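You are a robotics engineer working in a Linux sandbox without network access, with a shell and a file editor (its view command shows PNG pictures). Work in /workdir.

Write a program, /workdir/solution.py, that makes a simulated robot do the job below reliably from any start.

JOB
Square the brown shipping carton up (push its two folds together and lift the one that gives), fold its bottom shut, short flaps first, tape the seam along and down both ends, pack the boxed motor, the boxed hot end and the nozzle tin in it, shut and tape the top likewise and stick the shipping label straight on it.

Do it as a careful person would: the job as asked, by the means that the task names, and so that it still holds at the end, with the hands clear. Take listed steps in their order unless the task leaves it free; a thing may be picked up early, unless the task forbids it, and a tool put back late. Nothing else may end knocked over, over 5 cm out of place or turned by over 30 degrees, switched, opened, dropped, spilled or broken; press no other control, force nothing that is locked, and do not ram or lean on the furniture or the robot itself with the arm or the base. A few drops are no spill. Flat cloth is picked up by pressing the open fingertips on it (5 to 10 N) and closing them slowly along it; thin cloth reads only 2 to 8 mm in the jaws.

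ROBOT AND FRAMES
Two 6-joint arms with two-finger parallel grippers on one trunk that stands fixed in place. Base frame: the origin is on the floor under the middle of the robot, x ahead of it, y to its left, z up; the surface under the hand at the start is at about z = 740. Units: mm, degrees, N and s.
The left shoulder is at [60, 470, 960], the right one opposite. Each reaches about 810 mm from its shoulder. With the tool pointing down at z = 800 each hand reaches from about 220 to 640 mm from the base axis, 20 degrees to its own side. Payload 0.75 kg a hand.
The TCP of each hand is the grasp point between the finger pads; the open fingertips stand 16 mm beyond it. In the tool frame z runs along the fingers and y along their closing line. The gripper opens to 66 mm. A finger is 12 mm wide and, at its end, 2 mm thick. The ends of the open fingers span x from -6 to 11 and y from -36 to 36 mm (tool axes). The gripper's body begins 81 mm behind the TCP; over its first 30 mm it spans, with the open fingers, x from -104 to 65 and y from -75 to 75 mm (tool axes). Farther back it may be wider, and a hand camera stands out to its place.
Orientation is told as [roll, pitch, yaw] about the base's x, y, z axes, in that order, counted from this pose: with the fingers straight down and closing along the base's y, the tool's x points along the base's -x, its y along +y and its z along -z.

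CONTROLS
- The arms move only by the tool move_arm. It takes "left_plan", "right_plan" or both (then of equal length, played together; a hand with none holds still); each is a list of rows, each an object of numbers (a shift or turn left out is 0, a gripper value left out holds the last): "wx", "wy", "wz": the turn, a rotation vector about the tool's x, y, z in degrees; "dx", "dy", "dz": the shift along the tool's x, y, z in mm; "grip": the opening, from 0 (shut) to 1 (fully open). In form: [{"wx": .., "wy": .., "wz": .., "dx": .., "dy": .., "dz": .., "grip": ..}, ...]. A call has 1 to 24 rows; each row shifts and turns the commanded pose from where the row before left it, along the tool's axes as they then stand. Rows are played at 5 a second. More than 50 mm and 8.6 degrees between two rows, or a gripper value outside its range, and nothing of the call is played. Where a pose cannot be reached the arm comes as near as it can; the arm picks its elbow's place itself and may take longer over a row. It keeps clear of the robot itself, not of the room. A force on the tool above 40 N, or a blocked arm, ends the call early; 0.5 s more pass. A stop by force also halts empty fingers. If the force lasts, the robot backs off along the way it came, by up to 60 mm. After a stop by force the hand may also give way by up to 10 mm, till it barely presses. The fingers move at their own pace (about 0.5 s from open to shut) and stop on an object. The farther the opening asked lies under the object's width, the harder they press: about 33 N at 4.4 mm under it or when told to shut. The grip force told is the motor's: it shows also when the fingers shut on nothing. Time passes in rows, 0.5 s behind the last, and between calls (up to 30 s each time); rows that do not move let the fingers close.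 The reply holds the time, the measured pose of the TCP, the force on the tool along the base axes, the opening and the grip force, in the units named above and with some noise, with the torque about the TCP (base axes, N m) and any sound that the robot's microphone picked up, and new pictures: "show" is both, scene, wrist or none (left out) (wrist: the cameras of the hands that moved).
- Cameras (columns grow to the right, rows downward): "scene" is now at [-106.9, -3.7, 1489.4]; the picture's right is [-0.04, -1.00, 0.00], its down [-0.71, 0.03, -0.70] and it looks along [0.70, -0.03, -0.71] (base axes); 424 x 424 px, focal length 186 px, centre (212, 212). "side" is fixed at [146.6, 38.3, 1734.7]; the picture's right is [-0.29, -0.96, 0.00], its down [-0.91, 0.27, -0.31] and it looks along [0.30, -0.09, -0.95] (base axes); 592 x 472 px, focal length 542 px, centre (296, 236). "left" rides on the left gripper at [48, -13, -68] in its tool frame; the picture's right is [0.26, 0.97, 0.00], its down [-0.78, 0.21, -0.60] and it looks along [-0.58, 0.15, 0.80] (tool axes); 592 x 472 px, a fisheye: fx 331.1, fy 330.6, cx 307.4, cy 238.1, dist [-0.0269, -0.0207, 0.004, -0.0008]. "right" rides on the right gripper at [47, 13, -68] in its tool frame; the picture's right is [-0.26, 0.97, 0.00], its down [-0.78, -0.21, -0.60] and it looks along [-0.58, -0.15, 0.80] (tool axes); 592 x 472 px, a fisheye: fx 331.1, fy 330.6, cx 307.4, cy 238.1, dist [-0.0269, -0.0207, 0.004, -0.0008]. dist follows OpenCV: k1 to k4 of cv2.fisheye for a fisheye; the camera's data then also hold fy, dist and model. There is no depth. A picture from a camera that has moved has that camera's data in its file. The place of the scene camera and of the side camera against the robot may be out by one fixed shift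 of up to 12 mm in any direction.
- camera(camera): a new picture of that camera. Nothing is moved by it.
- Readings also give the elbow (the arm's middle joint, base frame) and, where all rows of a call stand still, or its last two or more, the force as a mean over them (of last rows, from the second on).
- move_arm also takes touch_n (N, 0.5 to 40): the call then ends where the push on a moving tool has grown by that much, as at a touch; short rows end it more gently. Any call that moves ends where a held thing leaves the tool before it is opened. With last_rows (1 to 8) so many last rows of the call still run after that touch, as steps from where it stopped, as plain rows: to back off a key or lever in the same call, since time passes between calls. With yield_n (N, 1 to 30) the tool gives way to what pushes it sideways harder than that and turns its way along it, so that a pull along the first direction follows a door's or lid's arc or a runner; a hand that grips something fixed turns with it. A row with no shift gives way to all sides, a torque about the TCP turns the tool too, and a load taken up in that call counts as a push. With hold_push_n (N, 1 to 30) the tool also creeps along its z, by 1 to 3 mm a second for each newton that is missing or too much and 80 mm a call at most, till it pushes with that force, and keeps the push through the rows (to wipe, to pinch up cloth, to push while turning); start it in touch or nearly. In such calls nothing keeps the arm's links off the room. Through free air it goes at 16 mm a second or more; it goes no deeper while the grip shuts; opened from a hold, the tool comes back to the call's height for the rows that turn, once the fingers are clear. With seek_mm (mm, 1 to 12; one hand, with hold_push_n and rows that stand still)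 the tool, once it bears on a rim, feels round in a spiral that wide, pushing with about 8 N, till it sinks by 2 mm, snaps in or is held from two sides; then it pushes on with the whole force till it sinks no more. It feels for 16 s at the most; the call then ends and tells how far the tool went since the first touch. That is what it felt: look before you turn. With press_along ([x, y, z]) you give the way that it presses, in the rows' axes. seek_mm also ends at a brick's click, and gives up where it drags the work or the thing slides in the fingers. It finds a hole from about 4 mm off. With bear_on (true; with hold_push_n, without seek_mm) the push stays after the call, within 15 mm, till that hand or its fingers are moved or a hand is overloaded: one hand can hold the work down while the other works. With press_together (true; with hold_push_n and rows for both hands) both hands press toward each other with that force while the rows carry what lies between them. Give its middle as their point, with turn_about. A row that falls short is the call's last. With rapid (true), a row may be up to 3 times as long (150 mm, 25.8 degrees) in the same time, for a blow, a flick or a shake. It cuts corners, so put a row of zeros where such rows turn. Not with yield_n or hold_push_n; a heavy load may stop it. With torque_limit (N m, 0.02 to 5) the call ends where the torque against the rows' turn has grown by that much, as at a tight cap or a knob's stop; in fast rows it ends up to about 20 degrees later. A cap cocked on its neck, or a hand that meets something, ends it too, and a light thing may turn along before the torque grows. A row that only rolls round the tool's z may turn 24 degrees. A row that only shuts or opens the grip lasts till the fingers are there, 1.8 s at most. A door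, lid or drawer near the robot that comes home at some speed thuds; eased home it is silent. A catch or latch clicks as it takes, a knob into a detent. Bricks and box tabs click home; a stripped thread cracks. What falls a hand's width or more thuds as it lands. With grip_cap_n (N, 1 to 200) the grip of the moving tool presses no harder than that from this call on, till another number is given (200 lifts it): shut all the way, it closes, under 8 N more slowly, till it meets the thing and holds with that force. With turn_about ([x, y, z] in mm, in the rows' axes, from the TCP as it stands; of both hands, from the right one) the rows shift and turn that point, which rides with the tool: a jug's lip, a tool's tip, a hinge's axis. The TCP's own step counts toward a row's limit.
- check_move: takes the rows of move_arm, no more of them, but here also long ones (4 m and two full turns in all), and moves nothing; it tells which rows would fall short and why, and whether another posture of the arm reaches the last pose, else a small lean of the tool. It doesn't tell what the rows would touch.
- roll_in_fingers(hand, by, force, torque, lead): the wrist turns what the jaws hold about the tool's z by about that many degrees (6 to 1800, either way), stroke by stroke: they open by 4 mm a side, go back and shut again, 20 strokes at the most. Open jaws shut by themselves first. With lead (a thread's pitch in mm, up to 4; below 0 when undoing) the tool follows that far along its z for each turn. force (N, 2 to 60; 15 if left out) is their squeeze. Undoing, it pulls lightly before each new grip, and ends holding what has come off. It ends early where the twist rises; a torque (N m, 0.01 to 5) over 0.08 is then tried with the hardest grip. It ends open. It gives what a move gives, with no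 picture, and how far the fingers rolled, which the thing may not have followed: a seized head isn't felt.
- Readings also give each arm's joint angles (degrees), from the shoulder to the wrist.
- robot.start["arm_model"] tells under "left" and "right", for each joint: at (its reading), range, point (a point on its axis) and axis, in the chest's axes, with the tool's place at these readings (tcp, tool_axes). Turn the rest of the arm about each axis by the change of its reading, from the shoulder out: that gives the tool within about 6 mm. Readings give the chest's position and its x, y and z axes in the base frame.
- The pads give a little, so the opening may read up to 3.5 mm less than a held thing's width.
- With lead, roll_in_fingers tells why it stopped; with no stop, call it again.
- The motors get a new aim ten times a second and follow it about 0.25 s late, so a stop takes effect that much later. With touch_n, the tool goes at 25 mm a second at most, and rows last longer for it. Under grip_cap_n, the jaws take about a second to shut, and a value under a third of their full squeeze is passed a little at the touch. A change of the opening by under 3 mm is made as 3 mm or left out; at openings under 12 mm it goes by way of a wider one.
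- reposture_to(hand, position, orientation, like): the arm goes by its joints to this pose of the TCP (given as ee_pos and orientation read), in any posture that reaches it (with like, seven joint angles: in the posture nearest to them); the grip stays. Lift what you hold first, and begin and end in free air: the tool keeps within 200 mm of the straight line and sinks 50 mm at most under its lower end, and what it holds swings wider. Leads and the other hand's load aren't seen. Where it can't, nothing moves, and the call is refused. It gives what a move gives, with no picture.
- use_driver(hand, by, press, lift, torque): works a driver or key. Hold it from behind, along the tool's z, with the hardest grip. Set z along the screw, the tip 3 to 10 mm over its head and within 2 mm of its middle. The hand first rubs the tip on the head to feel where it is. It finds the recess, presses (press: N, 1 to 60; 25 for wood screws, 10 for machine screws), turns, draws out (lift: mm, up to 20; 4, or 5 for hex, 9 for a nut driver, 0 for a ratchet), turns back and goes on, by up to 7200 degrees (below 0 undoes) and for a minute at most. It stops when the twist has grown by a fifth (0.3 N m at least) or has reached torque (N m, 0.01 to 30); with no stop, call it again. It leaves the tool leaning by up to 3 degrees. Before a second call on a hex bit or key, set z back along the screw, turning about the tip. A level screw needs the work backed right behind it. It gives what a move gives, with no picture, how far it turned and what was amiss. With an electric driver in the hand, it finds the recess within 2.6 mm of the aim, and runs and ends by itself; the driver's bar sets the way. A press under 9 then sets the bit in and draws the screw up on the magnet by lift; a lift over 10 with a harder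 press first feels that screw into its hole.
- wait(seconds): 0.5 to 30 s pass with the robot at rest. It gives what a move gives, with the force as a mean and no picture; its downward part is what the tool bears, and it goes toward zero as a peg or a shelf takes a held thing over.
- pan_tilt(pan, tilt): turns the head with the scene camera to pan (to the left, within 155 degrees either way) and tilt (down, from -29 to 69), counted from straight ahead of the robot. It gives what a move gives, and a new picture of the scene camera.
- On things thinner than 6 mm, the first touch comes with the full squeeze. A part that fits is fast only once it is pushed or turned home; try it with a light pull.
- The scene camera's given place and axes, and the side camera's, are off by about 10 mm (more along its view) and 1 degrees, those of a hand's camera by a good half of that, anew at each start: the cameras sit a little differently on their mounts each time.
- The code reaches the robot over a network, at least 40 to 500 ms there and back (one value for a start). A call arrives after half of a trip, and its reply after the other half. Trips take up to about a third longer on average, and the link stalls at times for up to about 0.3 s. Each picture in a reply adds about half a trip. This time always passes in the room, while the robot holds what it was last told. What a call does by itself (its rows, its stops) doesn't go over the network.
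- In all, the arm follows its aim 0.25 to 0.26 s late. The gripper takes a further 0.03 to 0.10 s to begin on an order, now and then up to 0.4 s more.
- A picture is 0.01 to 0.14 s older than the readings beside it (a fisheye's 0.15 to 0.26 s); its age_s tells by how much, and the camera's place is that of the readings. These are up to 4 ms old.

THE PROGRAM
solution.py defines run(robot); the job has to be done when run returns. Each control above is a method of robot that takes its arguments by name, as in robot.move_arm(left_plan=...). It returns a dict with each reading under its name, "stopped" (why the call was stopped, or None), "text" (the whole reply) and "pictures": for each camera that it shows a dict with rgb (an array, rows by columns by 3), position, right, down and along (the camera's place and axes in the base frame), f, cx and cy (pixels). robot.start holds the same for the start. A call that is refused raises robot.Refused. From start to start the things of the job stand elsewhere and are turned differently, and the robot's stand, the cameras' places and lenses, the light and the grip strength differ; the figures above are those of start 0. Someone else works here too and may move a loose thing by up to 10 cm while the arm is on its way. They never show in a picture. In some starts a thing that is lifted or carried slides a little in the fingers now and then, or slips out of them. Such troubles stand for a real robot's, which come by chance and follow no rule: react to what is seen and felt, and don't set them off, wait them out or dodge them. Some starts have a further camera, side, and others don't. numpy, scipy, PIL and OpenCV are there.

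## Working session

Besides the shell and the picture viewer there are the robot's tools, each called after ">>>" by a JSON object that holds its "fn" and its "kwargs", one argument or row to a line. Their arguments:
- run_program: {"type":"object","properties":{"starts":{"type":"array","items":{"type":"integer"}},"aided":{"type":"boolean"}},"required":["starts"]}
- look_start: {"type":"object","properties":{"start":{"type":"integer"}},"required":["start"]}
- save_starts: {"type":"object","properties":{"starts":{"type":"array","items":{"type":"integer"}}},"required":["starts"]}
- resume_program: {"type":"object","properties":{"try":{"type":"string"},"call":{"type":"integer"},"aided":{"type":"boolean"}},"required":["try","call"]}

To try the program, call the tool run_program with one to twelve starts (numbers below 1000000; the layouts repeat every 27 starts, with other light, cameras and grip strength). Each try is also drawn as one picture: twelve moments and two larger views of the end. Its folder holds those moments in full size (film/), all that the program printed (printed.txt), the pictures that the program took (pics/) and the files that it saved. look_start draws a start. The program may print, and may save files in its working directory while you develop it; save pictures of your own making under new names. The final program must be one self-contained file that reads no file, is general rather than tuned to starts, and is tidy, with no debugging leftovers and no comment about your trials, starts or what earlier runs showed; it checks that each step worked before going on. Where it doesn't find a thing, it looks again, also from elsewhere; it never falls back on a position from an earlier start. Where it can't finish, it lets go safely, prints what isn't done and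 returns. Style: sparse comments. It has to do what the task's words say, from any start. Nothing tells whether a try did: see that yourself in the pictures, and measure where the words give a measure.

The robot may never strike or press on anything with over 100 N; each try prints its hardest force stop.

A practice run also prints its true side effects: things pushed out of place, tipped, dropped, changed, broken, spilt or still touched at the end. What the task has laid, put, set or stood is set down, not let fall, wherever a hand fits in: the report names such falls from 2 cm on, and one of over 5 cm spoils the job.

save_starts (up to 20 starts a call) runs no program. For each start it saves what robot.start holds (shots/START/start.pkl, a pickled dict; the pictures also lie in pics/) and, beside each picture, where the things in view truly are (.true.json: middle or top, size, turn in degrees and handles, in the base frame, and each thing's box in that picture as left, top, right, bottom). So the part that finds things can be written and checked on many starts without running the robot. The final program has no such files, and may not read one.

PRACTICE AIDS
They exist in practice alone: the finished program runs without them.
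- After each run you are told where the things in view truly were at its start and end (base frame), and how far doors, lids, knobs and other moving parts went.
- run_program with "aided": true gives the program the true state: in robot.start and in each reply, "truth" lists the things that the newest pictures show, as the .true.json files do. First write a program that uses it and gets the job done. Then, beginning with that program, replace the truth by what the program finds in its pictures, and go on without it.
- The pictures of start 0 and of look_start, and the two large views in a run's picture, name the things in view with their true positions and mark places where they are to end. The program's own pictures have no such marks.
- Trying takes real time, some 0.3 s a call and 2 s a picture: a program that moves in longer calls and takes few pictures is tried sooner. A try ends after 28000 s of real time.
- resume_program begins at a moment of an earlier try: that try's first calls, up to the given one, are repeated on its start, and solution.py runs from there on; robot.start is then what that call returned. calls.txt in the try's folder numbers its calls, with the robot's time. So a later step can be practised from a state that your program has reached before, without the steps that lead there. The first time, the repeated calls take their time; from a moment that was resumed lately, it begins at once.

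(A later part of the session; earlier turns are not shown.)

```bash
cd /workdir && sed -n 1,420p src/job.py
```

```text
# ---------------------------------------------------------------- the job

FLAT, STRAIGHT, SLANTED = Place(A(520, 15, BENCH), -90), Place(A(395, 15, BENCH), -90), Place(A(403, -40, BENCH), -45)
TAPING = Place(A(395, -44, BENCH), -36)
GOODS = (Good('boxed motor', (72, 50, 42), (-0.3, 1, 0.3), 0, 14, -16),
         Good('boxed hot end', (96, 48, 30), (-0.5, 0, 0.5), 8, 16, 16),
         Good('nozzle tin', (53, 53, 24), (1, -0.7, -0.3), -68, -21, 0))
SKEW, FLAP = (80, 100), (-40, 110)
PIVOT = A(3, 0, 10)


def blade(c, s, turn, depth, z, tilt=57, width=66):
    """The pose with the lower fingertip at depth past the near edge of the lying carton."""
    R = aim(c.yaw + 90 + turn, tilt, -90)
    return Pose(c.at(s, depth - 126, z) - R @ A(2.5, width / 2 + 3, 16), R)


def between(a, b, t):
    return Place(a.p + (b.p - a.p) * t, a.yaw + wrap(b.yaw - a.yaw) * t)


class Job(Rig):
    def __init__(self, robot):
        super().__init__(robot)
        self.carton, self.model = Place(A(440, 0, BENCH), -88, (2,)), lying
        self.gun, self.gun_rest, self.reach, self.droop = Place(A(380, -295, BENCH), 0), None, None, None
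        self.taped, self.labelled, self.packed, self.views, self.loads = False, False, [], [], {}

    def both(self, pose, *steps, **options):
        return self.go(**{h: [pose(h, *step) for step in steps] for h in HANDS}, **options)

    def find(self, what, hands, target, far, tilt, fit, least):
        """Looks at the target, again from elsewhere if need be, until the fit is good."""
        for k, aside in enumerate((0 * X, A(30, 50, 30), A(-20, -50, 40))):
            self.go(**{h: vantage(h, target + aside, far, tilt) for h in hands}, swing=True, rest=2, grip=1)
            self.take_command(*hands)
            self.views = [self.look(camera) for camera in (*hands, 'scene')]
            found = fit(self.views, k)
            if found.match > least:
                return found
        raise Trouble(f'the {what} was not found')

    def watch(self, *hinges, rise=0):
        middle = np.clip(self.carton.p, A(390, -40, 0), A(470, 40, 0)) + (750 if self.model is lying else 850) * Z
        self.carton = self.find('carton', HANDS, middle, 390, 20, lambda views, k: locate(
            views, self.model, self.carton, 120 + 30 * k, 28 + 20 * k, hinges, rise), 0.25)

    def watch_standing(self):
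        self.watch(SKEW, *[FLAP] * (0 if self.taped else 4))

    def repeat(self, step, done, tries=3):
        """Takes the step until it is done, with a fresh look after any trouble."""
        reason = 'it did not come out as it should'
        for _ in range(tries):
            if done():
                return
            try:
                step()
            except Trouble as trouble:
                reason = trouble
                self.let_go()
                self.watch((0, 110), *[FLAP] * (0 if self.taped else len(self.carton.angles) - 1))
        if not done():
            raise Trouble(reason)

    def put_down(self, hand):
        """Sets what the hand carries down where it belongs."""
        place = self.loads.pop(hand)
        self.move(hand, place + 240 * Z, swing=True, speed=25)
        self.move(hand, place + 45 * Z, speed=25)
        self.move(hand, place + Z, speed=6)
        self.grip(hand, min(1, (self.width(hand) + 25) / 66), grip_cap_n=200)
        self.move(hand, place + 130 * Z, speed=25)

    def let_go(self):
        self.loads = {h: place for h, place in self.loads.items() if self.width(h) > 15}
        for hand in HANDS:
            if hand not in self.loads:
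                if self.shut[hand] and self.width(hand) > 1:
                    with suppress(Trouble):
                        self.touch_down(hand, 12)
                self.withdraw(hand)
        for hand in list(self.loads):
            with suppress(Trouble):
                self.move(hand, self.pose(hand) + 90 * Z, speed=12)
            try:
                self.put_down(hand)
            except Trouble:
                self.withdraw(hand)

    def seize(self, hand, thing, shape, grasp, width, force):
        """Comes down on the thing, following it if it has moved, and checks that it sits rightly in the jaws."""
        def look_closely(degrees):
            found = locate([self.look(hand)], shape, thing, 42, degrees * (len(shape().blocks) > 0), rise=1)
            if found.match < 0.3:
                raise Trouble('a thing was no longer where it had been seen')
            return found

        self.move(hand, grasp(thing) + 120 * Z, swing=True, grip=min(1, (width + 26) / 66))
        for _ in range(4):
            self.move(hand, grasp(thing) + 42 * Z)
            self.settle(hand)
            before, thing = thing, look_closely(12)
            if thing.near(before, 5, 4):
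                break
        self.move(hand, grasp(thing), speed=10)
        self.grip(hand, 0, grip_cap_n=force)
        if abs(self.width(hand) - width) > 4.5 or not look_closely(6).near(thing, 14, 8):
            raise Trouble('a thing was not gripped well')
        self.loads[hand] = grasp(thing)
        return thing

    @property
    def top(self):
        return 179.0 if self.model is upside_down else 105.0

    # ------------------------------------------------------------ squaring up

    def level(self):
        self.watch(rise=1)
        self.shift = (BENCH - self.carton.p[2]) * Z
        self.carton = self.carton._replace(p=self.carton.p + self.shift)

    def slide_flat(self):
        def press(hand, c, z, force=0):
            s, height = (-160, 8) if hand == 'left' else (105, 12)
            return self.pressing(hand, tip(c.at(s, -20, height + z), aim(-40 * SIDE[hand], 10)), -force * Z)

        c = self.carton
        self.both(press, (c, 80), swing=True, grip=0)
        self.both(press, (c, 12))
        self.both(press, (c, 0, 8), speed=8)
        self.both(press, (between(c, FLAT, 0.5), 0, 8), (FLAT, 0, 8), speed=14)
        self.both(press, (FLAT, 90))
        self.carton = FLAT._replace(angles=c.angles)
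        self.watch()

    def take_back_flap(self):
        """The left hand holds the carton down while the right works a finger under the top flap and pinches it."""
        def edge(s, depth, z, *more):
            return blade(c, s, 15, depth, z + floor, *more)

        c, floor = self.carton, 0
        hold = tip(c.at(-55, -20, 12), aim(-45, 10))
        self.go(left=hold + 80 * Z, right=edge(90, -18, 70, 45), swing=True, grip=1)
        self.go(left=hold + 12 * Z, right=edge(90, -18, 8))
        self.settle(*HANDS)
        self.touch_down('right')
        floor = self.pose('right').p[2] + self.pose('right').R[2] @ A(2.5, 36, 16) - BENCH
        self.go(left=self.pressing('left', hold, -12 * Z), right=edge(90, -12, 2), speed=6)
        self.settle('right', within=1.2)
        self.move('right', edge(90, 8, 1.5), edge(90, 11, 9), edge(90, 13, 18, 66), speed=5)
        self.move('right', *[edge(125 if k % 2 else 80, 19 + 7 * k, 19, 68) for k in range(4)], speed=12)
        self.move('right', edge(120, 44, 28, 61, 3), grip=0, speed=8, rest=3)
        self.move('left', hold + 90 * Z)
        if not 1.2 < self.width('right') < 5:
            raise Trouble('the flap was not caught')

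    def open_tube(self):
        """Pushes the left fold toward the right one while that side is lifted."""
        def push(a, force=0, gap=0, rise=0):
            lean = min(0.6 * a - 10, 46)
            pose = tip(c.at(-40 - 150 * cos(a) - gap, -12, 5 * abs(sin(lean)) + rise), aim(c.yaw, lean))
            return self.pressing('left', pose, force * (c.along - 0.4 * Z))

        def lift(a, force=0):
            return self.pressing('right', blade(c, 130, 12, 36, max(28, 8 + 150 * sin(a)), min(90, 58 + 0.7 * a), 3), -force * c.along)

        self.repeat(self.slide_flat, lambda: self.carton.near(FLAT, 15, 5))
        c = self.carton
        self.take_back_flap()
        self.move('right', lift(0), speed=10)
        self.move('left', push(0, 0, 22, 80), swing=True, grip=0.7)
        self.move('left', push(0, 0, 22, 20))
        self.settle('left', within=3)
        self.move('left', push(0, 0, 22, -3), push(0, 3, 0, -1), speed=8)
        steps = (15, 6), (22, 7), (30, 7), (45, 6), (60, 6), (75, 6), (90, 6), (100, 6)
        self.go(left=[push(*step) for step in steps], right=[lift(*step) for step in steps], speed=9)
        span = (self.pose('right').p - self.pose('left').p) @ c.along
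        self.go(left=[push(65, 0, 0, 6), push(40, 0, 0, 12), push(20, 0, 20, 150)], right=[lift(90)] * 3, speed=20)
        if not 120 < span < 235:
            self.move('right', lift(45), lift(0), speed=15)
            raise Trouble('the carton did not open')
        self.set_tube_down()

    def set_tube_down(self):
        c, start, end = self.carton, self.aimed('right'), A(425, -100, BENCH + 249)
        self.park('left')
        path = []
        for k in (0, 15, 30, 45, 60, 75, 90):
            p = start.p + (end - start.p) * k / 90
            path.append(Pose(A(*p[:2], BENCH + 25 + 249 * sin(k) + 150 * cos(k)), rot(c.along, -k) @ start.R))
        self.move('right', *path, speed=20)
        down = Pose(end, path[-1].R)
        self.move('right', down - 6 * Z, speed=8)
        self.grip('right', 0.5)
        self.move('right', down.about(end, rot(heading(-45), 15)) + 45 * Z, speed=15)
        self.move('right', self.aimed('right') + A(-50, -70, 30))
        self.model = upside_down
        self.carton = Place(A(*end[:2], BENCH) - 45 * c.along - 75 * heading(c.yaw + 50), c.yaw, (50, 0, 0, 0, 0))
        self.watch((25, 100))

    def push_folds_together(self):
        """Holds the long flaps next to the two folds and pushes them on past square, since the card springs back."""
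        def pinch(hand, c, skew, force=0, rise=0):
            arm = -SIDE[hand] * (72 * c.along + 76.5 * heading(c.yaw + skew))
            pose = Pose(c.p + arm + (241 + rise) * Z, aim(c.yaw + 90 - 90 * SIDE[hand], 43))
            return self.pressing(hand, pose, -force * unit(arm))

        c, skew = self.carton, self.carton.angles[0]
        self.both(pinch, (c, skew, 0, 60), swing=True, grip=0.42)
        self.settle(*HANDS, within=3)
        self.both(pinch, (c, skew), speed=15)
        self.both(pinch, (c, skew), grip=0, rest=2)
        self.both(pinch, *[(STRAIGHT, a, a / 24) for a in np.linspace(skew + 25, 137, 5)], speed=14, rest=2)
        self.both(pinch, (STRAIGHT, 110, 2), (STRAIGHT, 82), speed=16)
        self.both(pinch, (STRAIGHT, 82), grip=0.5, rest=1)
        self.both(pinch, (STRAIGHT, 82, 0, 60))
        self.carton = STRAIGHT._replace(angles=(80, *c.angles[1:]))
        self.watch((25, 105))

    def square_up(self):
        self.level()
        self.repeat(self.open_tube, lambda: self.model is upside_down, 4)
        self.repeat(self.push_folds_together, lambda: self.carton.angles[0] > 72)

    def turn_to(self, goal):
        def astride(hand, c, gap=0, force=0, rise=0):
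            """Open fingers on either side of an upright edge."""
            k, askew = SIDE[hand], np.clip(-45 - c.yaw, -20, 20)
            inward = k * heading(c.yaw - 40)
            point = c.at(k * (23 * cos(45 + askew) - 113.5), k * (78.5 - 23 * sin(45 + askew)), self.top - 30 + rise)
            pose = tip(point - (3 + gap) * inward, aim(c.yaw + askew + 45 - 90 * k, 30))
            return self.pressing(hand, pose, force * inward, point)

        def turn_carton():
            c = self.carton
            self.both(astride, (c, 45, 0, 110), swing=True, grip=0.7)
            self.both(astride, (c, 45))
            self.both(astride, *[(between(c, goal, t), 0, 1.5) for t in np.linspace(0, 1, 5)], speed=14)
            self.both(astride, (goal, 45), speed=20)
            self.both(astride, (goal, 45, 0, 110))
            self.carton = goal._replace(angles=c.angles)
            self.watch_standing()

        self.repeat(turn_carton, lambda: self.carton.near(goal, 16, 4.5))

    # ------------------------------------------------------------ folding

    def bend_in(self, hinge, out, lean, force, start):
        """Bends two opposite flaps in at once, each with the pad of the outer finger."""
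        def with_pad(hand, share, push=0, rise=0):
            f = np.interp(share, (-1, 0, 1), (min(start[hand], 1.4 * start[hand]) - 10, start[hand] - 5, 90))
            face, R = out[hand] * cos(f) + Z * sin(f), rot(np.cross(Z, out[hand]), 25) @ lean[hand]
            point = hinge[hand] + 58 * (Z * cos(f) - out[hand] * sin(f)) + CARD * face + rise * Z
            return self.pressing(hand, tip(point - 15 * np.sign(out[hand] @ R[:, 1]) * R[:, 1], R), -push * face)

        self.both(with_pad, (-1, 0, 75), swing=True, grip=0.45)
        self.both(with_pad, (-1, 0, 30))
        self.settle(*HANDS, within=3)
        self.both(with_pad, (-1,), *[(share, min(force, 19 * share)) for share in np.linspace(0, 1, 7)], speed=9, rest=1)
        self.both(with_pad, (0.75,), (0.45,), (0.45, 0, 70), speed=20)

    def fold_short_flaps(self):
        """Folds them so far in that they spring back no higher than about level."""
        def with_tip(hand, f, rise=0):
            R = rot(c.across, -SIDE[hand] * max(0, 150 - f) / 4) @ aim(c.yaw + 90, 15)
            return tip(hinge[hand] + 15 * c.across + 42 * (Z * cos(f) - out[hand] * sin(f)) + rise * Z, R)

        c = self.carton
        out = {h: -SIDE[h] * c.along for h in HANDS}
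        hinge = {h: c.at(-110 * SIDE[h], 0.8 * (c.angles[0] - 90) * SIDE[h], self.top - 7) for h in HANDS}
        if min(c.angles[2::2]) < 35:
            self.bend_in(hinge, out, {h: aim(c.yaw + 90, 10) for h in HANDS}, 5, dict(left=c.angles[4], right=c.angles[2]))
        self.both(with_tip, (55, 80), swing=True, grip=0)
        self.both(with_tip, (55, 15))
        self.settle(*HANDS, within=3)
        self.both(with_tip, *[(f, -5) for f in (70, 85, 100, 115, 130)], (150,), (170,), speed=8, rest=2)
        self.both(with_tip, (150,), (120,), (90,), (55, 20), (55, 85), speed=25)
        self.carton = c._replace(angles=(90, c.angles[1], 92, c.angles[3], 92))
        self.watch((40, 120), FLAP, FLAP, FLAP, FLAP)

    def trap_short_flaps(self):
        """Holds both down with the flanks of the open right fingers, and turns the long flaps over them by their corners."""
        def pinch(hand, f, back=0, rise=0):
            k = SIDE[hand]
            point = c.at(-k * (88 + back), k * (76.7 - 60 * sin(f)), self.top - 2 + 60 * cos(f) + rise)
            return Pose(point, rot(c.along, k * f) @ aim(c.yaw + 90 - 90 * k, 78, 180))

        def wedge(z, lean=14):
            return tip(c.p - 40 * heading(c.yaw + c.angles[0]) + (self.top + z) * Z, aim(c.yaw + 90, lean, 180))

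        def turn_in(hand, f):
            self.move(hand, pinch(hand, f, 60, 70), swing=True, grip=0.8)
            self.move(hand, pinch(hand, f, 60))
            self.settle(hand, within=2.5)
            self.move(hand, pinch(hand, f), speed=15)
            self.grip(hand, 0)
            self.move(hand, *[pinch(hand, a, 0, -2) for a in np.linspace(f + 15, 78, 5)], speed=20, rest=2)

        c = self.carton
        self.move('right', wedge(105, 32), swing=True, grip=1)
        self.move('right', wedge(30))
        self.settle('right')
        self.move('right', wedge(-22), speed=8)
        turn_in('left', c.angles[3])
        self.grip('right', 0.4)
        self.move('right', wedge(30), wedge(105, 32), wedge(105, 32) + 200 * c.along, speed=25)
        turn_in('right', c.angles[1])
        self.both(pinch, (60,), (43,), speed=25)
        self.both(pinch, (43,), grip=0.25, rest=2)
        self.both(pinch, (43, 60), (43, 70, 90), speed=20)
        self.carton = c._replace(angles=(c.angles[0], 38, 90, 38, 90))
        self.watch_standing()

    def fold_long_flaps(self):
        self.turn_to(SLANTED)
        c = self.carton
        self.bend_in({h: c.at(-11 * SIDE[h], 75 * SIDE[h], self.top - CARD) for h in HANDS}, {h: SIDE[h] * c.across for h in HANDS},
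                     {h: aim(c.yaw + 90 - 90 * SIDE[h], 30) for h in HANDS}, 9, dict(left=c.angles[3], right=c.angles[1]))
        self.carton = c._replace(angles=(c.angles[0], 50, c.angles[2], 50, c.angles[4]))
        self.watch_standing()

    def fold_shut(self):
        self.repeat(self.fold_short_flaps, lambda: min(self.carton.angles[2::2]) > 76)
        self.repeat(self.trap_short_flaps, lambda: min(self.carton.angles[1::2]) > 27)
        self.repeat(self.fold_long_flaps, lambda: min(self.carton.angles[1::2]) > 42)

    # ------------------------------------------------------------ taping

    def take_gun(self):
        def grasp(at, aside=7):
            """A little aside, for the label feeder stands close by."""
            R = aim(at.yaw, 40, 180)
            return Pose(at.at(*HANDLE) + aside * at.across + 11 * R[:, 2], R)

        self.gun = self.find('tape gun', ['right'], self.gun.at(95, 0, 50), 300, 0,
                             lambda views, k: locate(views, gun_shape, self.gun, 120, 30 + 70 * k), 0.33)
        self.gun = self.seize('right', self.gun, gun_shape, grasp, 22, 200)
        take = grasp(self.gun, 0)
        self.loads['right'] = self.gun_rest = self.gun_rest or grasp(self.gun, 18)
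        self.reach, self.droop = (self.gun.at(*ROLLER) - take.p - take.R @ PIVOT) @ rot(Z, self.gun.yaw), 44
        self.move('right', grasp(self.gun) + 40 * Z, speed=8)
        self.move('right', take + 280 * Z, speed=20)

    def roller(self, point, way, lean, forward=0, down=0):
        """The right hand's pose with the gun's roller at the point, headed that way and pressing with these forces."""
        G = frame(np.cross(Z, way), way * sin(lean) - Z * cos(lean))
        R = G @ aim(0, self.droop, 180)
        return self.pressing('right', Pose(point - G @ self.reach - R @ PIVOT, R), forward * way - down * Z, point)

    def seat_gun(self):
        """Stands the gun on its roller and turns the fingers on the handle to the angle that reaches the whole seam."""
        point, way = self.gun.at(100, 10, BOARD + 12), heading(110)
        self.move('right', self.roller(point + 170 * Z, way, -10), swing=True, speed=25)
        self.move('right', self.roller(point + 20 * Z, way, -10), speed=25)
        for self.droop in (self.droop, 34):
            self.move('right', self.roller(point, way, -10, 0, 12), speed=8)
        self.move('right', self.roller(point + 220 * Z, way, -10), speed=25)
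        self.gauge_gun()

    def gauge_gun(self):
        """Sees how the gun has settled in the fingers."""
        self.move('right', self.roller(self.carton.at(165, 0, self.top + 40), -self.carton.along, 0), swing=True, speed=25)
        p, R = self.pose('right')
        pivot, G = p + R @ PIVOT, R @ aim(0, self.droop, 180).T
        self.move('left', vantage('left', pivot + 90 * G[:, 0], 320, 52), swing=True, grip=1, rest=2)
        W = G @ rot(X, 90)
        views = [View(v.pic, (v.p - pivot) @ W, W.T @ v.R, v.mask) for v in map(self.look, ('left', 'right', 'scene'))]
        found = locate(views, held_gun_shape, Place((self.reach + HANDLE - ROLLER) @ rot(X, 90), 0), 21, 25, rise=1)
        if found.match < 0.23 or self.width('right') < 17:
            raise Trouble('the tape gun does not sit well in the hand')
        self.reach, self.droop = found.p @ rot(Z, found.yaw) @ rot(X, -90) + ROLLER - HANDLE, self.droop - found.yaw

    def run_tape(self):
        c, end = self.carton, 110 + CARD + 12

        def roll(*steps, speed=8):
            self.move('right', *[self.roller(c.at(-s, 0, self.top + z), -c.along, *more) for s, z, *more in steps], speed=speed)

        def hold(s, t, turn, tilt, rise, force=0):
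            return self.pressing('left', tip(c.at(s, t, self.top + rise), aim(c.yaw + turn, tilt)), -force * Z)

        astride, beside = (-50, 0, 0, 35), (0, 58, -55, 55)
        self.move('left', hold(*astride, 100), swing=True, grip=0.85)
        self.move('left', hold(*astride, 60))
        self.settle('left')
        self.move('left', hold(*astride, 20, 10), hold(*astride, 0, 17), speed=6)
        roll((-end - 35, 0, 0), (-end - 25, -52, 8), speed=15)
        self.settle('right')
        roll((-end, -52, 8, 5.5), (-end, 0, 8, 5.5), (-end + 4, 24, 4, 3), speed=6)
        roll((-103, 12, 0, 0, 10), (-55, 12, -8, 0, 14))
        self.move('left', hold(*astride, 30), hold(*beside, 30), grip=0.3, speed=20)
        self.move('left', hold(*beside, 0, 15), speed=10)
        roll((100, 12, -15, 0, 12), (110, 12, -45, 0, 6), (end + 12, 10, -55, 0, 4), (end + 8, -4, -55))
        roll((end, 0, -55, -5.5), (end, -45, -55, -5.5), (end + 30, -45, -45), speed=6)
        roll((end + 45, -40, -10), (end + 45, 40, 0), speed=15)
        self.move('left', hold(*beside, 70))
        self.park('left')
        roll((-100, 50, 0), speed=25)

    def seam_is_taped(self):
        """Looks for tape on both sides of the seam, all along it and 40 mm down either end."""
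        def taped(views, middle, normal):
            points = np.array([patch(middle + t * c.across, 3 * np.cross(normal, c.across), 2 * c.across).reshape(-1, 3)
                               for t in (-8, 8, -50, 50)])
            for view in views:
                if view.sample(points, view.mask).min() > 250:
                    light = np.log(view.sample(points).mean(1) + 15)
                    orange, glare = light[:, 0] - light[:, 2], light[:, 0]
                    if np.maximum(orange[:2] - orange[2:].max() - 0.15, glare[:2] - glare[2:].max() - 0.08).min() > 0:
                        return True
            return False

        c = self.carton
        self.both(lambda h: Pose(c.at(-165 * SIDE[h], 25 * SIDE[h], self.top + 25), aim(c.yaw + 65 - 90 * SIDE[h], 25)), swing=True, rest=2)
        along = [taped(self.views[:2], c.at(s, 0, self.top), Z) for s in range(-95, 96, 10)]
        ends = [[taped([view], c.at(-113.5 * SIDE[h], 0, self.top - down), c.along) for down in (14, 26, 38)]
```

```bash
cd /workdir && sed -n 420,600p src/job.py; cat src/rig.py
```

```text
        ends = [[taped([view], c.at(-113.5 * SIDE[h], 0, self.top - down), c.along) for down in (14, 26, 38)]
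                for h, view in zip(HANDS, map(self.look, HANDS))]
        print('TAPE', np.array(along, int), np.array(ends, int).ravel())
        return np.mean(along) > 0.85 and np.all(ends)

    def tape_once(self):
        self.turn_to(TAPING)
        self.take_gun()
        self.gauge_gun()
        for _ in range(3):
            if not 24 < self.droop < 41.5:
                self.seat_gun()
        self.run_tape()
        self.put_down('right')
        self.carton = self.carton._replace(angles=(90,) * 5)
        self.watch(SKEW)
        self.taped = self.seam_is_taped()
        self.watch_standing()

    def tape_seam(self):
        self.repeat(self.tape_once, lambda: self.taped)

    # ------------------------------------------------------------ turning over

    def lay_down(self):
        """Takes the carton between both hands by its ends and lays it on its side."""
        def squeeze(hand, c, z, turn, gap=0, force=0):
            point = c.at(-SIDE[hand] * (114 + gap), 0, z)
            pose = tip(point, rot(c.along, -turn) @ aim(c.yaw + 90 - 90 * SIDE[hand], 83))
            return self.pressing(hand, pose, SIDE[hand] * force * c.along, point)

        self.turn_to(STRAIGHT)
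        c, end = Place(self.carton.at(0, -30), self.carton.yaw), Place(STRAIGHT.at(0, 85), -90)
        self.both(squeeze, (c, 260, 0, 30), swing=True, grip=1)
        self.grip('right', 0)
        self.both(squeeze, (c, 120, 0, 20))
        self.both(squeeze, (c, 120, 0, 0, 6), (c, 150, 0, 0, 6), speed=12)
        self.both(squeeze, *[(between(c, end, a / 90), 150 - a / 8 + 25 * sin(2 * a), a, 0, 6) for a in (25, 45, 65, 90)], speed=20)
        self.both(squeeze, (end, 101, 90, 0, 6), (end, 104, 90, 20), speed=10)
        self.both(squeeze, (end, 240, 60, 35))
        self.model, self.carton = on_side, end._replace(angles=(90,))
        self.watch(SKEW)

    def stand_upright(self):
        c = self.carton
        take = Pose(c.at(45, -113, 155), aim(c.yaw + 118, 88, -90))
        ready = take - 60 * take.R[:, 2]
        self.park('left')
        self.move('right', ready + 110 * Z, swing=True, grip=0.6)
        self.move('right', ready)
        self.settle('right')
        self.move('right', take, speed=12)
        self.grip('right', 0)
        if not 1.2 < self.width('right') < 6:
            raise Trouble('the flap was not caught')
        end = STRAIGHT.at(45, 76.5, 166)
        path = [Pose(take.p + (end - take.p) * a / 90 + (25 + 55 * sin(2 * a)) * Z,
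                     rot(Z, (STRAIGHT.yaw - c.yaw) * a / 90) @ rot(c.along, -a) @ take.R) for a in (0, 25, 45, 65, 90)]
        self.move('right', *path, speed=15)
        self.move('right', path[-1] - 29 * Z, speed=8)
        self.grip('right', 0.5)
        self.move('right', path[-1] + 50 * Z, speed=20)
        self.model, self.carton, self.taped = upright, STRAIGHT._replace(angles=(90, 0, 0, 0, 0)), False
        self.watch_standing()

    def turn_over(self):
        self.repeat(self.lay_down, lambda: self.model is on_side)
        self.repeat(self.stand_upright, lambda: self.model is upright)

    # ------------------------------------------------------------ packing

    def spread_long_flaps(self):
        """Bends them outward, for the hand is as wide as the carton."""
        def within(hand, f, force=0, rise=0):
            out = -SIDE[hand] * c.across
            way, face = Z * cos(f) + out * sin(f), out * cos(f) - Z * sin(f)
            point = c.at(0, 0, self.top - 2 + rise) + 77 * out + 55 * way - 5 * face
            return self.pressing(hand, tip(point, aim(c.yaw + 90 - 90 * SIDE[hand] - 15, 40)), force * face)

        c = self.carton
        self.both(within, (-25, 0, 60), swing=True, grip=0)
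        self.settle(*HANDS, within=4)
        self.both(within, (-25,), *[(f, f / 7) for f in (0, 20, 40, 55)], speed=12, rest=2)
        self.both(within, (45,), (10,), (-10, 0, 60), speed=20)
        self.watch_standing()

    def pack(self, good):
        def grasp(at):
            return Pose(at.at(0, 0, low), aim(wrap(at.yaw + 70, 180) - 70, good.lean))

        board, (_, width, height) = A(420, 330, BENCH + BOARD), good.size
        c, low = self.carton, max(height - 6, 28)
        above = Pose(c.at(good.spot / 2, 0, 212 + low), aim(c.yaw, 10))
        put = Pose(c.at(good.spot, 2.1 * good.roll, 10 + low * cos(good.roll) + width / 2 * abs(sin(good.roll))),
                   rot(c.along, good.roll) @ aim(c.yaw, good.lean))
        found = self.find(good.name, ['left'], board + 25 * Z, 310, 0, lambda views, k: spot_good(views[:1], good, board + 25 * X, 180), 0.4)
        take = grasp(self.seize('left', found, good.shape, grasp, width, 16))
        self.move('left', take + 30 * Z, speed=10)
        self.move('left', take + 205 * Z, above)
        self.move('left', put + 75 * Z, speed=20)
        self.settle('left')
        self.move('left', put, speed=9, rest=1)
        self.grip('left', (width + 9) / 66, grip_cap_n=200)
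        self.move('left', put + 100 * Z, speed=12)
        del self.loads['left']
        self.move('left', above)
        self.find(good.name, ['left'], c.at(0, 0, 30), 330, 0, lambda views, k: spot_good(views[:1], good, c.at(0, 0, 7), 100), 0.3)
        self.packed.append(good)
        self.watch_standing()

    def pack_goods(self):
        self.repeat(self.spread_long_flaps, lambda: max(self.carton.angles[1::2]) < -14)
        for good in GOODS:
            self.repeat(lambda: self.pack(good), lambda: good in self.packed, 4)

    # ------------------------------------------------------------ labelling

    def take_label(self):
        feeder = Place(A(410, -425, BENCH + 89), 0)
        label = self.find('label', ['right'], feeder.p, 230, 0, lambda views, k: locate(views[:1], label_shape, feeder, 120, 40), 0.45)
        take = Pose(label.at(-53, -30, 1), aim(label.yaw + 55, 80, 90))
        ready = take - 60 * take.R[:, 2]
        self.move('right', ready + 100 * Z, swing=True, grip=0.35)
        self.move('right', ready)
        self.move('right', take, speed=10)
        self.settle('right')
        self.grip('right', 0)
        self.move('right', take - 15 * label.along + 5 * Z, take - 25 * label.along + 50 * Z, speed=7)
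        goal = Place(self.carton.at(0, -28, self.top), self.carton.yaw)
        put = take.about(label.p, rot(Z, goal.yaw - label.yaw)) + (goal.at(-10, 0, 12) - label.p)
        self.move('right', take + 150 * Z, put + 70 * Z, swing=True, speed=25)
        self.move('right', put, speed=7)
        return goal

    def see_label(self, goal):
        return self.find('label', ['left'], goal.p, 290, 20, lambda views, k: locate(views, label_shape, goal, 60, 30), 0.35)

    def stick_label(self):
        goal = self.take_label()
        for _ in range(4):
            label = self.see_label(goal)
            if label.near(goal, 5, 1.5):
                break
            self.move('right', self.aimed('right').about(label.p, rot(Z, goal.yaw - label.yaw)) + (goal.p - label.p), speed=6, rest=1)

        def dab(s):
            pose = tip(label.at(s, 0), aim(label.yaw - 15, 42))
            self.move('left', pose + 50 * Z, swing=True, grip=0.6)
            self.move('left', pose + 10 * Z, self.pressing('left', pose, -10 * Z), speed=8)

        dab(25)
        clear = self.aimed('right') + 4 * Z
        self.move('right', clear, grip=0.12, rest=3)
        self.move('right', clear - 25 * clear.R[:, 2], clear - 48 * clear.R[:, 2] + 6 * Z, speed=8)
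        self.move('right', self.aimed('right') + 100 * Z)
        self.park('right')
        self.move('left', self.aimed('left') + 50 * Z)
        for s in (-42, -8, 42):
            dab(s)
            self.move('left', self.aimed('left') + 50 * Z)
        if not self.see_label(goal).near(goal, 22, 5):
            raise Trouble('the label is not straight')
        self.labelled = True

    def label_carton(self):
        self.repeat(self.stick_label, lambda: self.labelled)


# ---------------------------------------------------------------- moving and looking

HOME = A(15, -25, 115, 0, 80, 10)
SURVEY = ((15, -25, 115, 0, 80, 10), (0, 35, 80, 70, 110, -30), (0, 15, 135, 100, 95, -65), (25, -20, 135, 80, 35, -120),
          (45, 20, 60, -30, 90, -105), (70, 5, 130, -105, 55, -135), (60, -10, 125, -105, 35, -10), (65, 10, 125, -80, 50, 100),
          (35, 25, 45, 25, 100, 35), (-5, 20, 90, 45, 50, 140), (-5, 5, 125, 100, 35, 70))
STIFF = A(48, 265, 227, 85, 60, 7.2)
LOW, HIGH = A(-170, -100, 15, -168, -100, -169), A(170, 69, 175, 168, 124, 169)


class Trouble(Exception):
    """A step that did not work."""


def solve(hand, pose):
    q = joints_for(hand, *pose)
    return q if q is not None and (LOW < q).all() and (q < HIGH).all() else None


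def lag(hand, q, way):
    """How far the joints trail their command under gravity and friction."""
    points, axes, p, R = chain(hand, q)
    lever = (axes * np.cross(p - 90 * R[:, 2] - points, -Z)).sum(1) / 1000
    return way * (A(0.15, 0.3, 0.5, 0.32, 0.25, 0.3) + A(0, 0.6, 0, 0, 0, 0) * lever) - A(0, 1.7, 0.5, 5, 6, 0) * lever


class Rig:
    def __init__(self, robot):
        self.robot, self.reply = robot, robot.start
        self.zero, self.mount, self.way, self.trim = ({h: np.zeros(6) for h in HANDS} for _ in range(4))
        self.scene_error, self.masks, self.shift = np.zeros(6), {}, np.zeros(3)
        self.sent = {h: self.reading(h) for h in HANDS}
        self.goal = {h: self.joints(h) for h in HANDS}
        self.shut = dict.fromkeys(HANDS, False)

    def reading(self, hand):
        R = Rot.from_euler('xyz', self.reply[hand + '_orientation'], degrees=True).as_matrix() @ R0
        return Pose(A(*self.reply[hand + '_ee_pos']), R)

    def joints(self, hand):
        return joint_reading(self.reply, hand) + self.zero[hand]

    def at(self, hand, q):
        return Pose(*chain(hand, q)[2:]) + self.shift

    def pose(self, hand):
        return self.at(hand, self.joints(hand))

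    def aimed(self, hand):
        return self.at(hand, self.goal[hand])

    def force(self, hand):
        return A(*self.reply[hand + '_contact_force'])

    def width(self, hand):
        return self.reply[hand + '_gripper_width']

    def play(self, paths, grip=None, show=None, **options):
        """Sends the hands' joint paths as rows."""
        rows, steps = {h: [] for h in paths}, []
        for step, qs in enumerate(zip(*paths.values())):
            ends = {}
            for h, q in zip(paths, qs):
                self.way[h] = np.clip(self.way[h] + (q - self.goal[h]) / 0.15, -1, 1)
                self.goal[h], self.shut[h] = q, self.shut[h] if grip is None else grip == 0
                p, R = chain(h, q - self.zero[h] + self.trim[h] + lag(h, q, self.way[h]))[2:]
                ends[h] = p - self.sent[h].p, rotvec(self.sent[h].R.T @ R)
            n = int(max(max(norm(d) / 49, norm(w) / 8.5) for d, w in ends.values())) + 1
            steps += [step] * n
            for h, (d, w) in ends.items():
                for _ in range(n):
                    p, R = self.sent[h]
                    row = dict(zip(('dx', 'dy', 'dz', 'wx', 'wy', 'wz'), map(float, np.append(d @ R, w) / n)))
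                    rows[h].append(row if grip is None else dict(row, grip=float(grip)))
                    self.sent[h] = Pose(p + d / n, R @ turned(w / n))
        for i in range(0, len(steps), 24):
            pictures = dict(show=show) if show and i + 24 >= len(steps) else {}
            self.reply = self.robot.move_arm(**{h + '_plan': r[i:i + 24] for h, r in rows.items()}, **pictures, **options)
            if self.reply['stopped']:
                for h in paths:
                    self.sent[h], self.goal[h] = self.reading(h), self.joints(h)
                parted = re.search(r'row (\d+) \((left|right) hand\): the held thing', self.reply['stopped'])
                if not parted or self.shut[parted[2]]:
                    raise Trouble('an arm was ' + self.reply['stopped'].split(';')[0])
                step = steps[min(i + int(parted[1]), len(steps) - 1)]  # open fingers only lost touch with something
                return self.play({h: path[step:] for h, path in paths.items()}, grip, show, **options)

    def go(self, speed=35, swing=False, rest=0, **options):
        """Moves the hands named left and right through a pose or a list of poses, on straight lines or by their joints."""
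        routes = {h: options.pop(h) for h in HANDS if h in options}
        routes = {h: [r] if isinstance(r, Pose) else r for h, r in routes.items()}
        paths = {h: [self.goal[h]] for h in routes}
        for poses in zip(*routes.values()):
            legs = {h: self.leg(h, paths[h][-1], pose, swing) for h, pose in zip(routes, poses)}
            n = 1
            for h, leg in legs.items():
                marks = [chain(h, leg(t))[2:] for t in np.linspace(0, 1, 5)]
                for (p0, Ra), (p1, Rb) in zip(marks, marks[1:]):
                    n = max(n, int(4 * max(norm(p1 - p0), 5.5 * norm(rotvec(Ra.T @ Rb))) / speed) + 1)
            for h, leg in legs.items():
                paths[h] += [leg(i / n) for i in range(1, n + 1)]
        if swing:
            self.trim.update({h: np.zeros(6) for h in routes})
        return self.play({h: path[1:] + path[-1:] * rest for h, path in paths.items()}, **options)

    def leg(self, hand, q0, pose, swing):
        def reach(target):
            q = solve(hand, target - self.shift)
            if q is None:
                raise Trouble(f'the {hand} hand cannot reach {target.p.round()}')
            return q

        if swing:
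            q1 = reach(pose)
            return lambda t: q0 + (q1 - q0) * t
        p, R = self.at(hand, q0)
        w = rotvec(R.T @ pose.R)
        return lambda t: reach(Pose(p + (pose.p - p) * t, R @ turned(w * t))) if t else q0

    def pressing(self, hand, pose, force, point=None):
        """The pose to command so that the soft arm, held at pose, pushes with force."""
        q = self.leg(hand, self.goal[hand], pose, True)(1)
        points, axes = chain(hand, q)[:2]
        torque = (axes * np.cross((pose.p if point is None else point) - points, force)).sum(1) / 1000
        return self.at(hand, q + np.degrees(torque / STIFF))

    def move(self, hand, *poses, **options):
        return self.go(**{hand: list(poses)}, **options)

    def settle(self, *hands, within=1.5):
        """Trims the command until the free hands are where they were sent."""
        for _ in range(3):
            off = [h for h in hands if norm(self.pose(h).p - self.aimed(h).p) > within]
            if not off:
                break
            for h in off:
                miss = self.goal[h] - self.joints(h)
                miss[np.abs(miss) < 0.12] = 0
                self.trim[h] = np.clip(self.trim[h] + miss * (miss * self.way[h] >= 0), -2, 2)
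                self.way[h] = np.where(miss == 0, self.way[h], np.sign(miss))
            self.play({h: [self.goal[h]] for h in off})

    def touch_down(self, hand, step=3):
        """Lowers the hand step by step until it bears on the bench."""
        free = np.inf
        for _ in range(9):
            self.move(hand, self.aimed(hand) - step * Z)
            free = min(self.force(hand)[2], free + 1)
            if self.force(hand)[2] > free + 6:
                return
        raise Trouble('the bench was not felt')

    def grip(self, hand, opening, **options):
        return self.play({hand: [self.goal[hand]] * 3}, grip=opening, **options)

    def park(self, *hands, **options):
        return self.go(**{h: self.at(h, HOME) for h in hands}, swing=True, **options)

    def withdraw(self, hand):
        """Loosens the fingers, backs out and raises the arm."""
        with suppress(Trouble):
            self.play({hand: [self.joints(hand)] * 3})
            self.grip(hand, 0.5 if self.width(hand) > 60 else min(1, (self.width(hand) + 12) / 66), grip_cap_n=200)
            self.move(hand, self.aimed(hand) - 55 * self.aimed(hand).R[:, 2] + 8 * Z, speed=12)
        with suppress(Trouble):
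            self.move(hand, self.at(hand, self.goal[hand] - A(0, 22, 0, 0, 0, 0)), swing=True, speed=20)

    def look(self, camera):
        view = View(self.robot.camera(camera=camera)['pictures'][camera])
        if camera not in HANDS:
            return View(view.pic, view.p + self.scene_error[:3] + self.shift, turned(self.scene_error[3:]) @ view.R)
        p, R = corrected(view, camera, joint_reading(self.reply, camera), self.zero[camera], self.mount[camera])
        return View(view.pic, p + self.shift, R, self.masks[camera] if self.width(camera) > 62 else past_fingers(view.rgb))

    def take_command(self, *hands, within=4.0):
        """Restates a free hand's commanded pose, which the robot alters wherever it keeps an arm clear of itself."""
        for h in hands:
            if norm(self.pose(h).p - self.aimed(h).p) >= within:
                angles = Rot.from_matrix(self.sent[h].R @ R0).as_euler('xyz', degrees=True)
                with suppress(self.robot.Refused):
                    self.reply = self.robot.reposture_to(hand=h, position=self.sent[h].p.tolist(), orientation=angles.tolist(),
                                                         like=self.reply[h + '_joint angles'])

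    def survey(self):
        """Looks at the bench from many postures and learns from that where the hands and cameras truly are."""
        shots = []
        self.take_command(*HANDS, within=0)
        for q in SURVEY:
            self.go(**{h: self.at(h, q) for h in HANDS}, swing=True, speed=42, rest=2, grip=1, show='wrist')
            shots += [(h, joint_reading(self.reply, h), View(self.reply['pictures'][h])) for h in HANDS]
        self.masks = {h: open_view([view.rgb for hand, _, view in shots if hand == h]) for h in HANDS}
        arms, self.scene_error, agreeing = calibrate(shots, self.look('scene'), self.masks)
        if agreeing < 500:
            raise Trouble('the cameras could not be calibrated')
        for h, (zero, mount) in arms.items():
            self.zero[h], self.mount[h], self.goal[h] = zero, mount, self.goal[h] + zero
```

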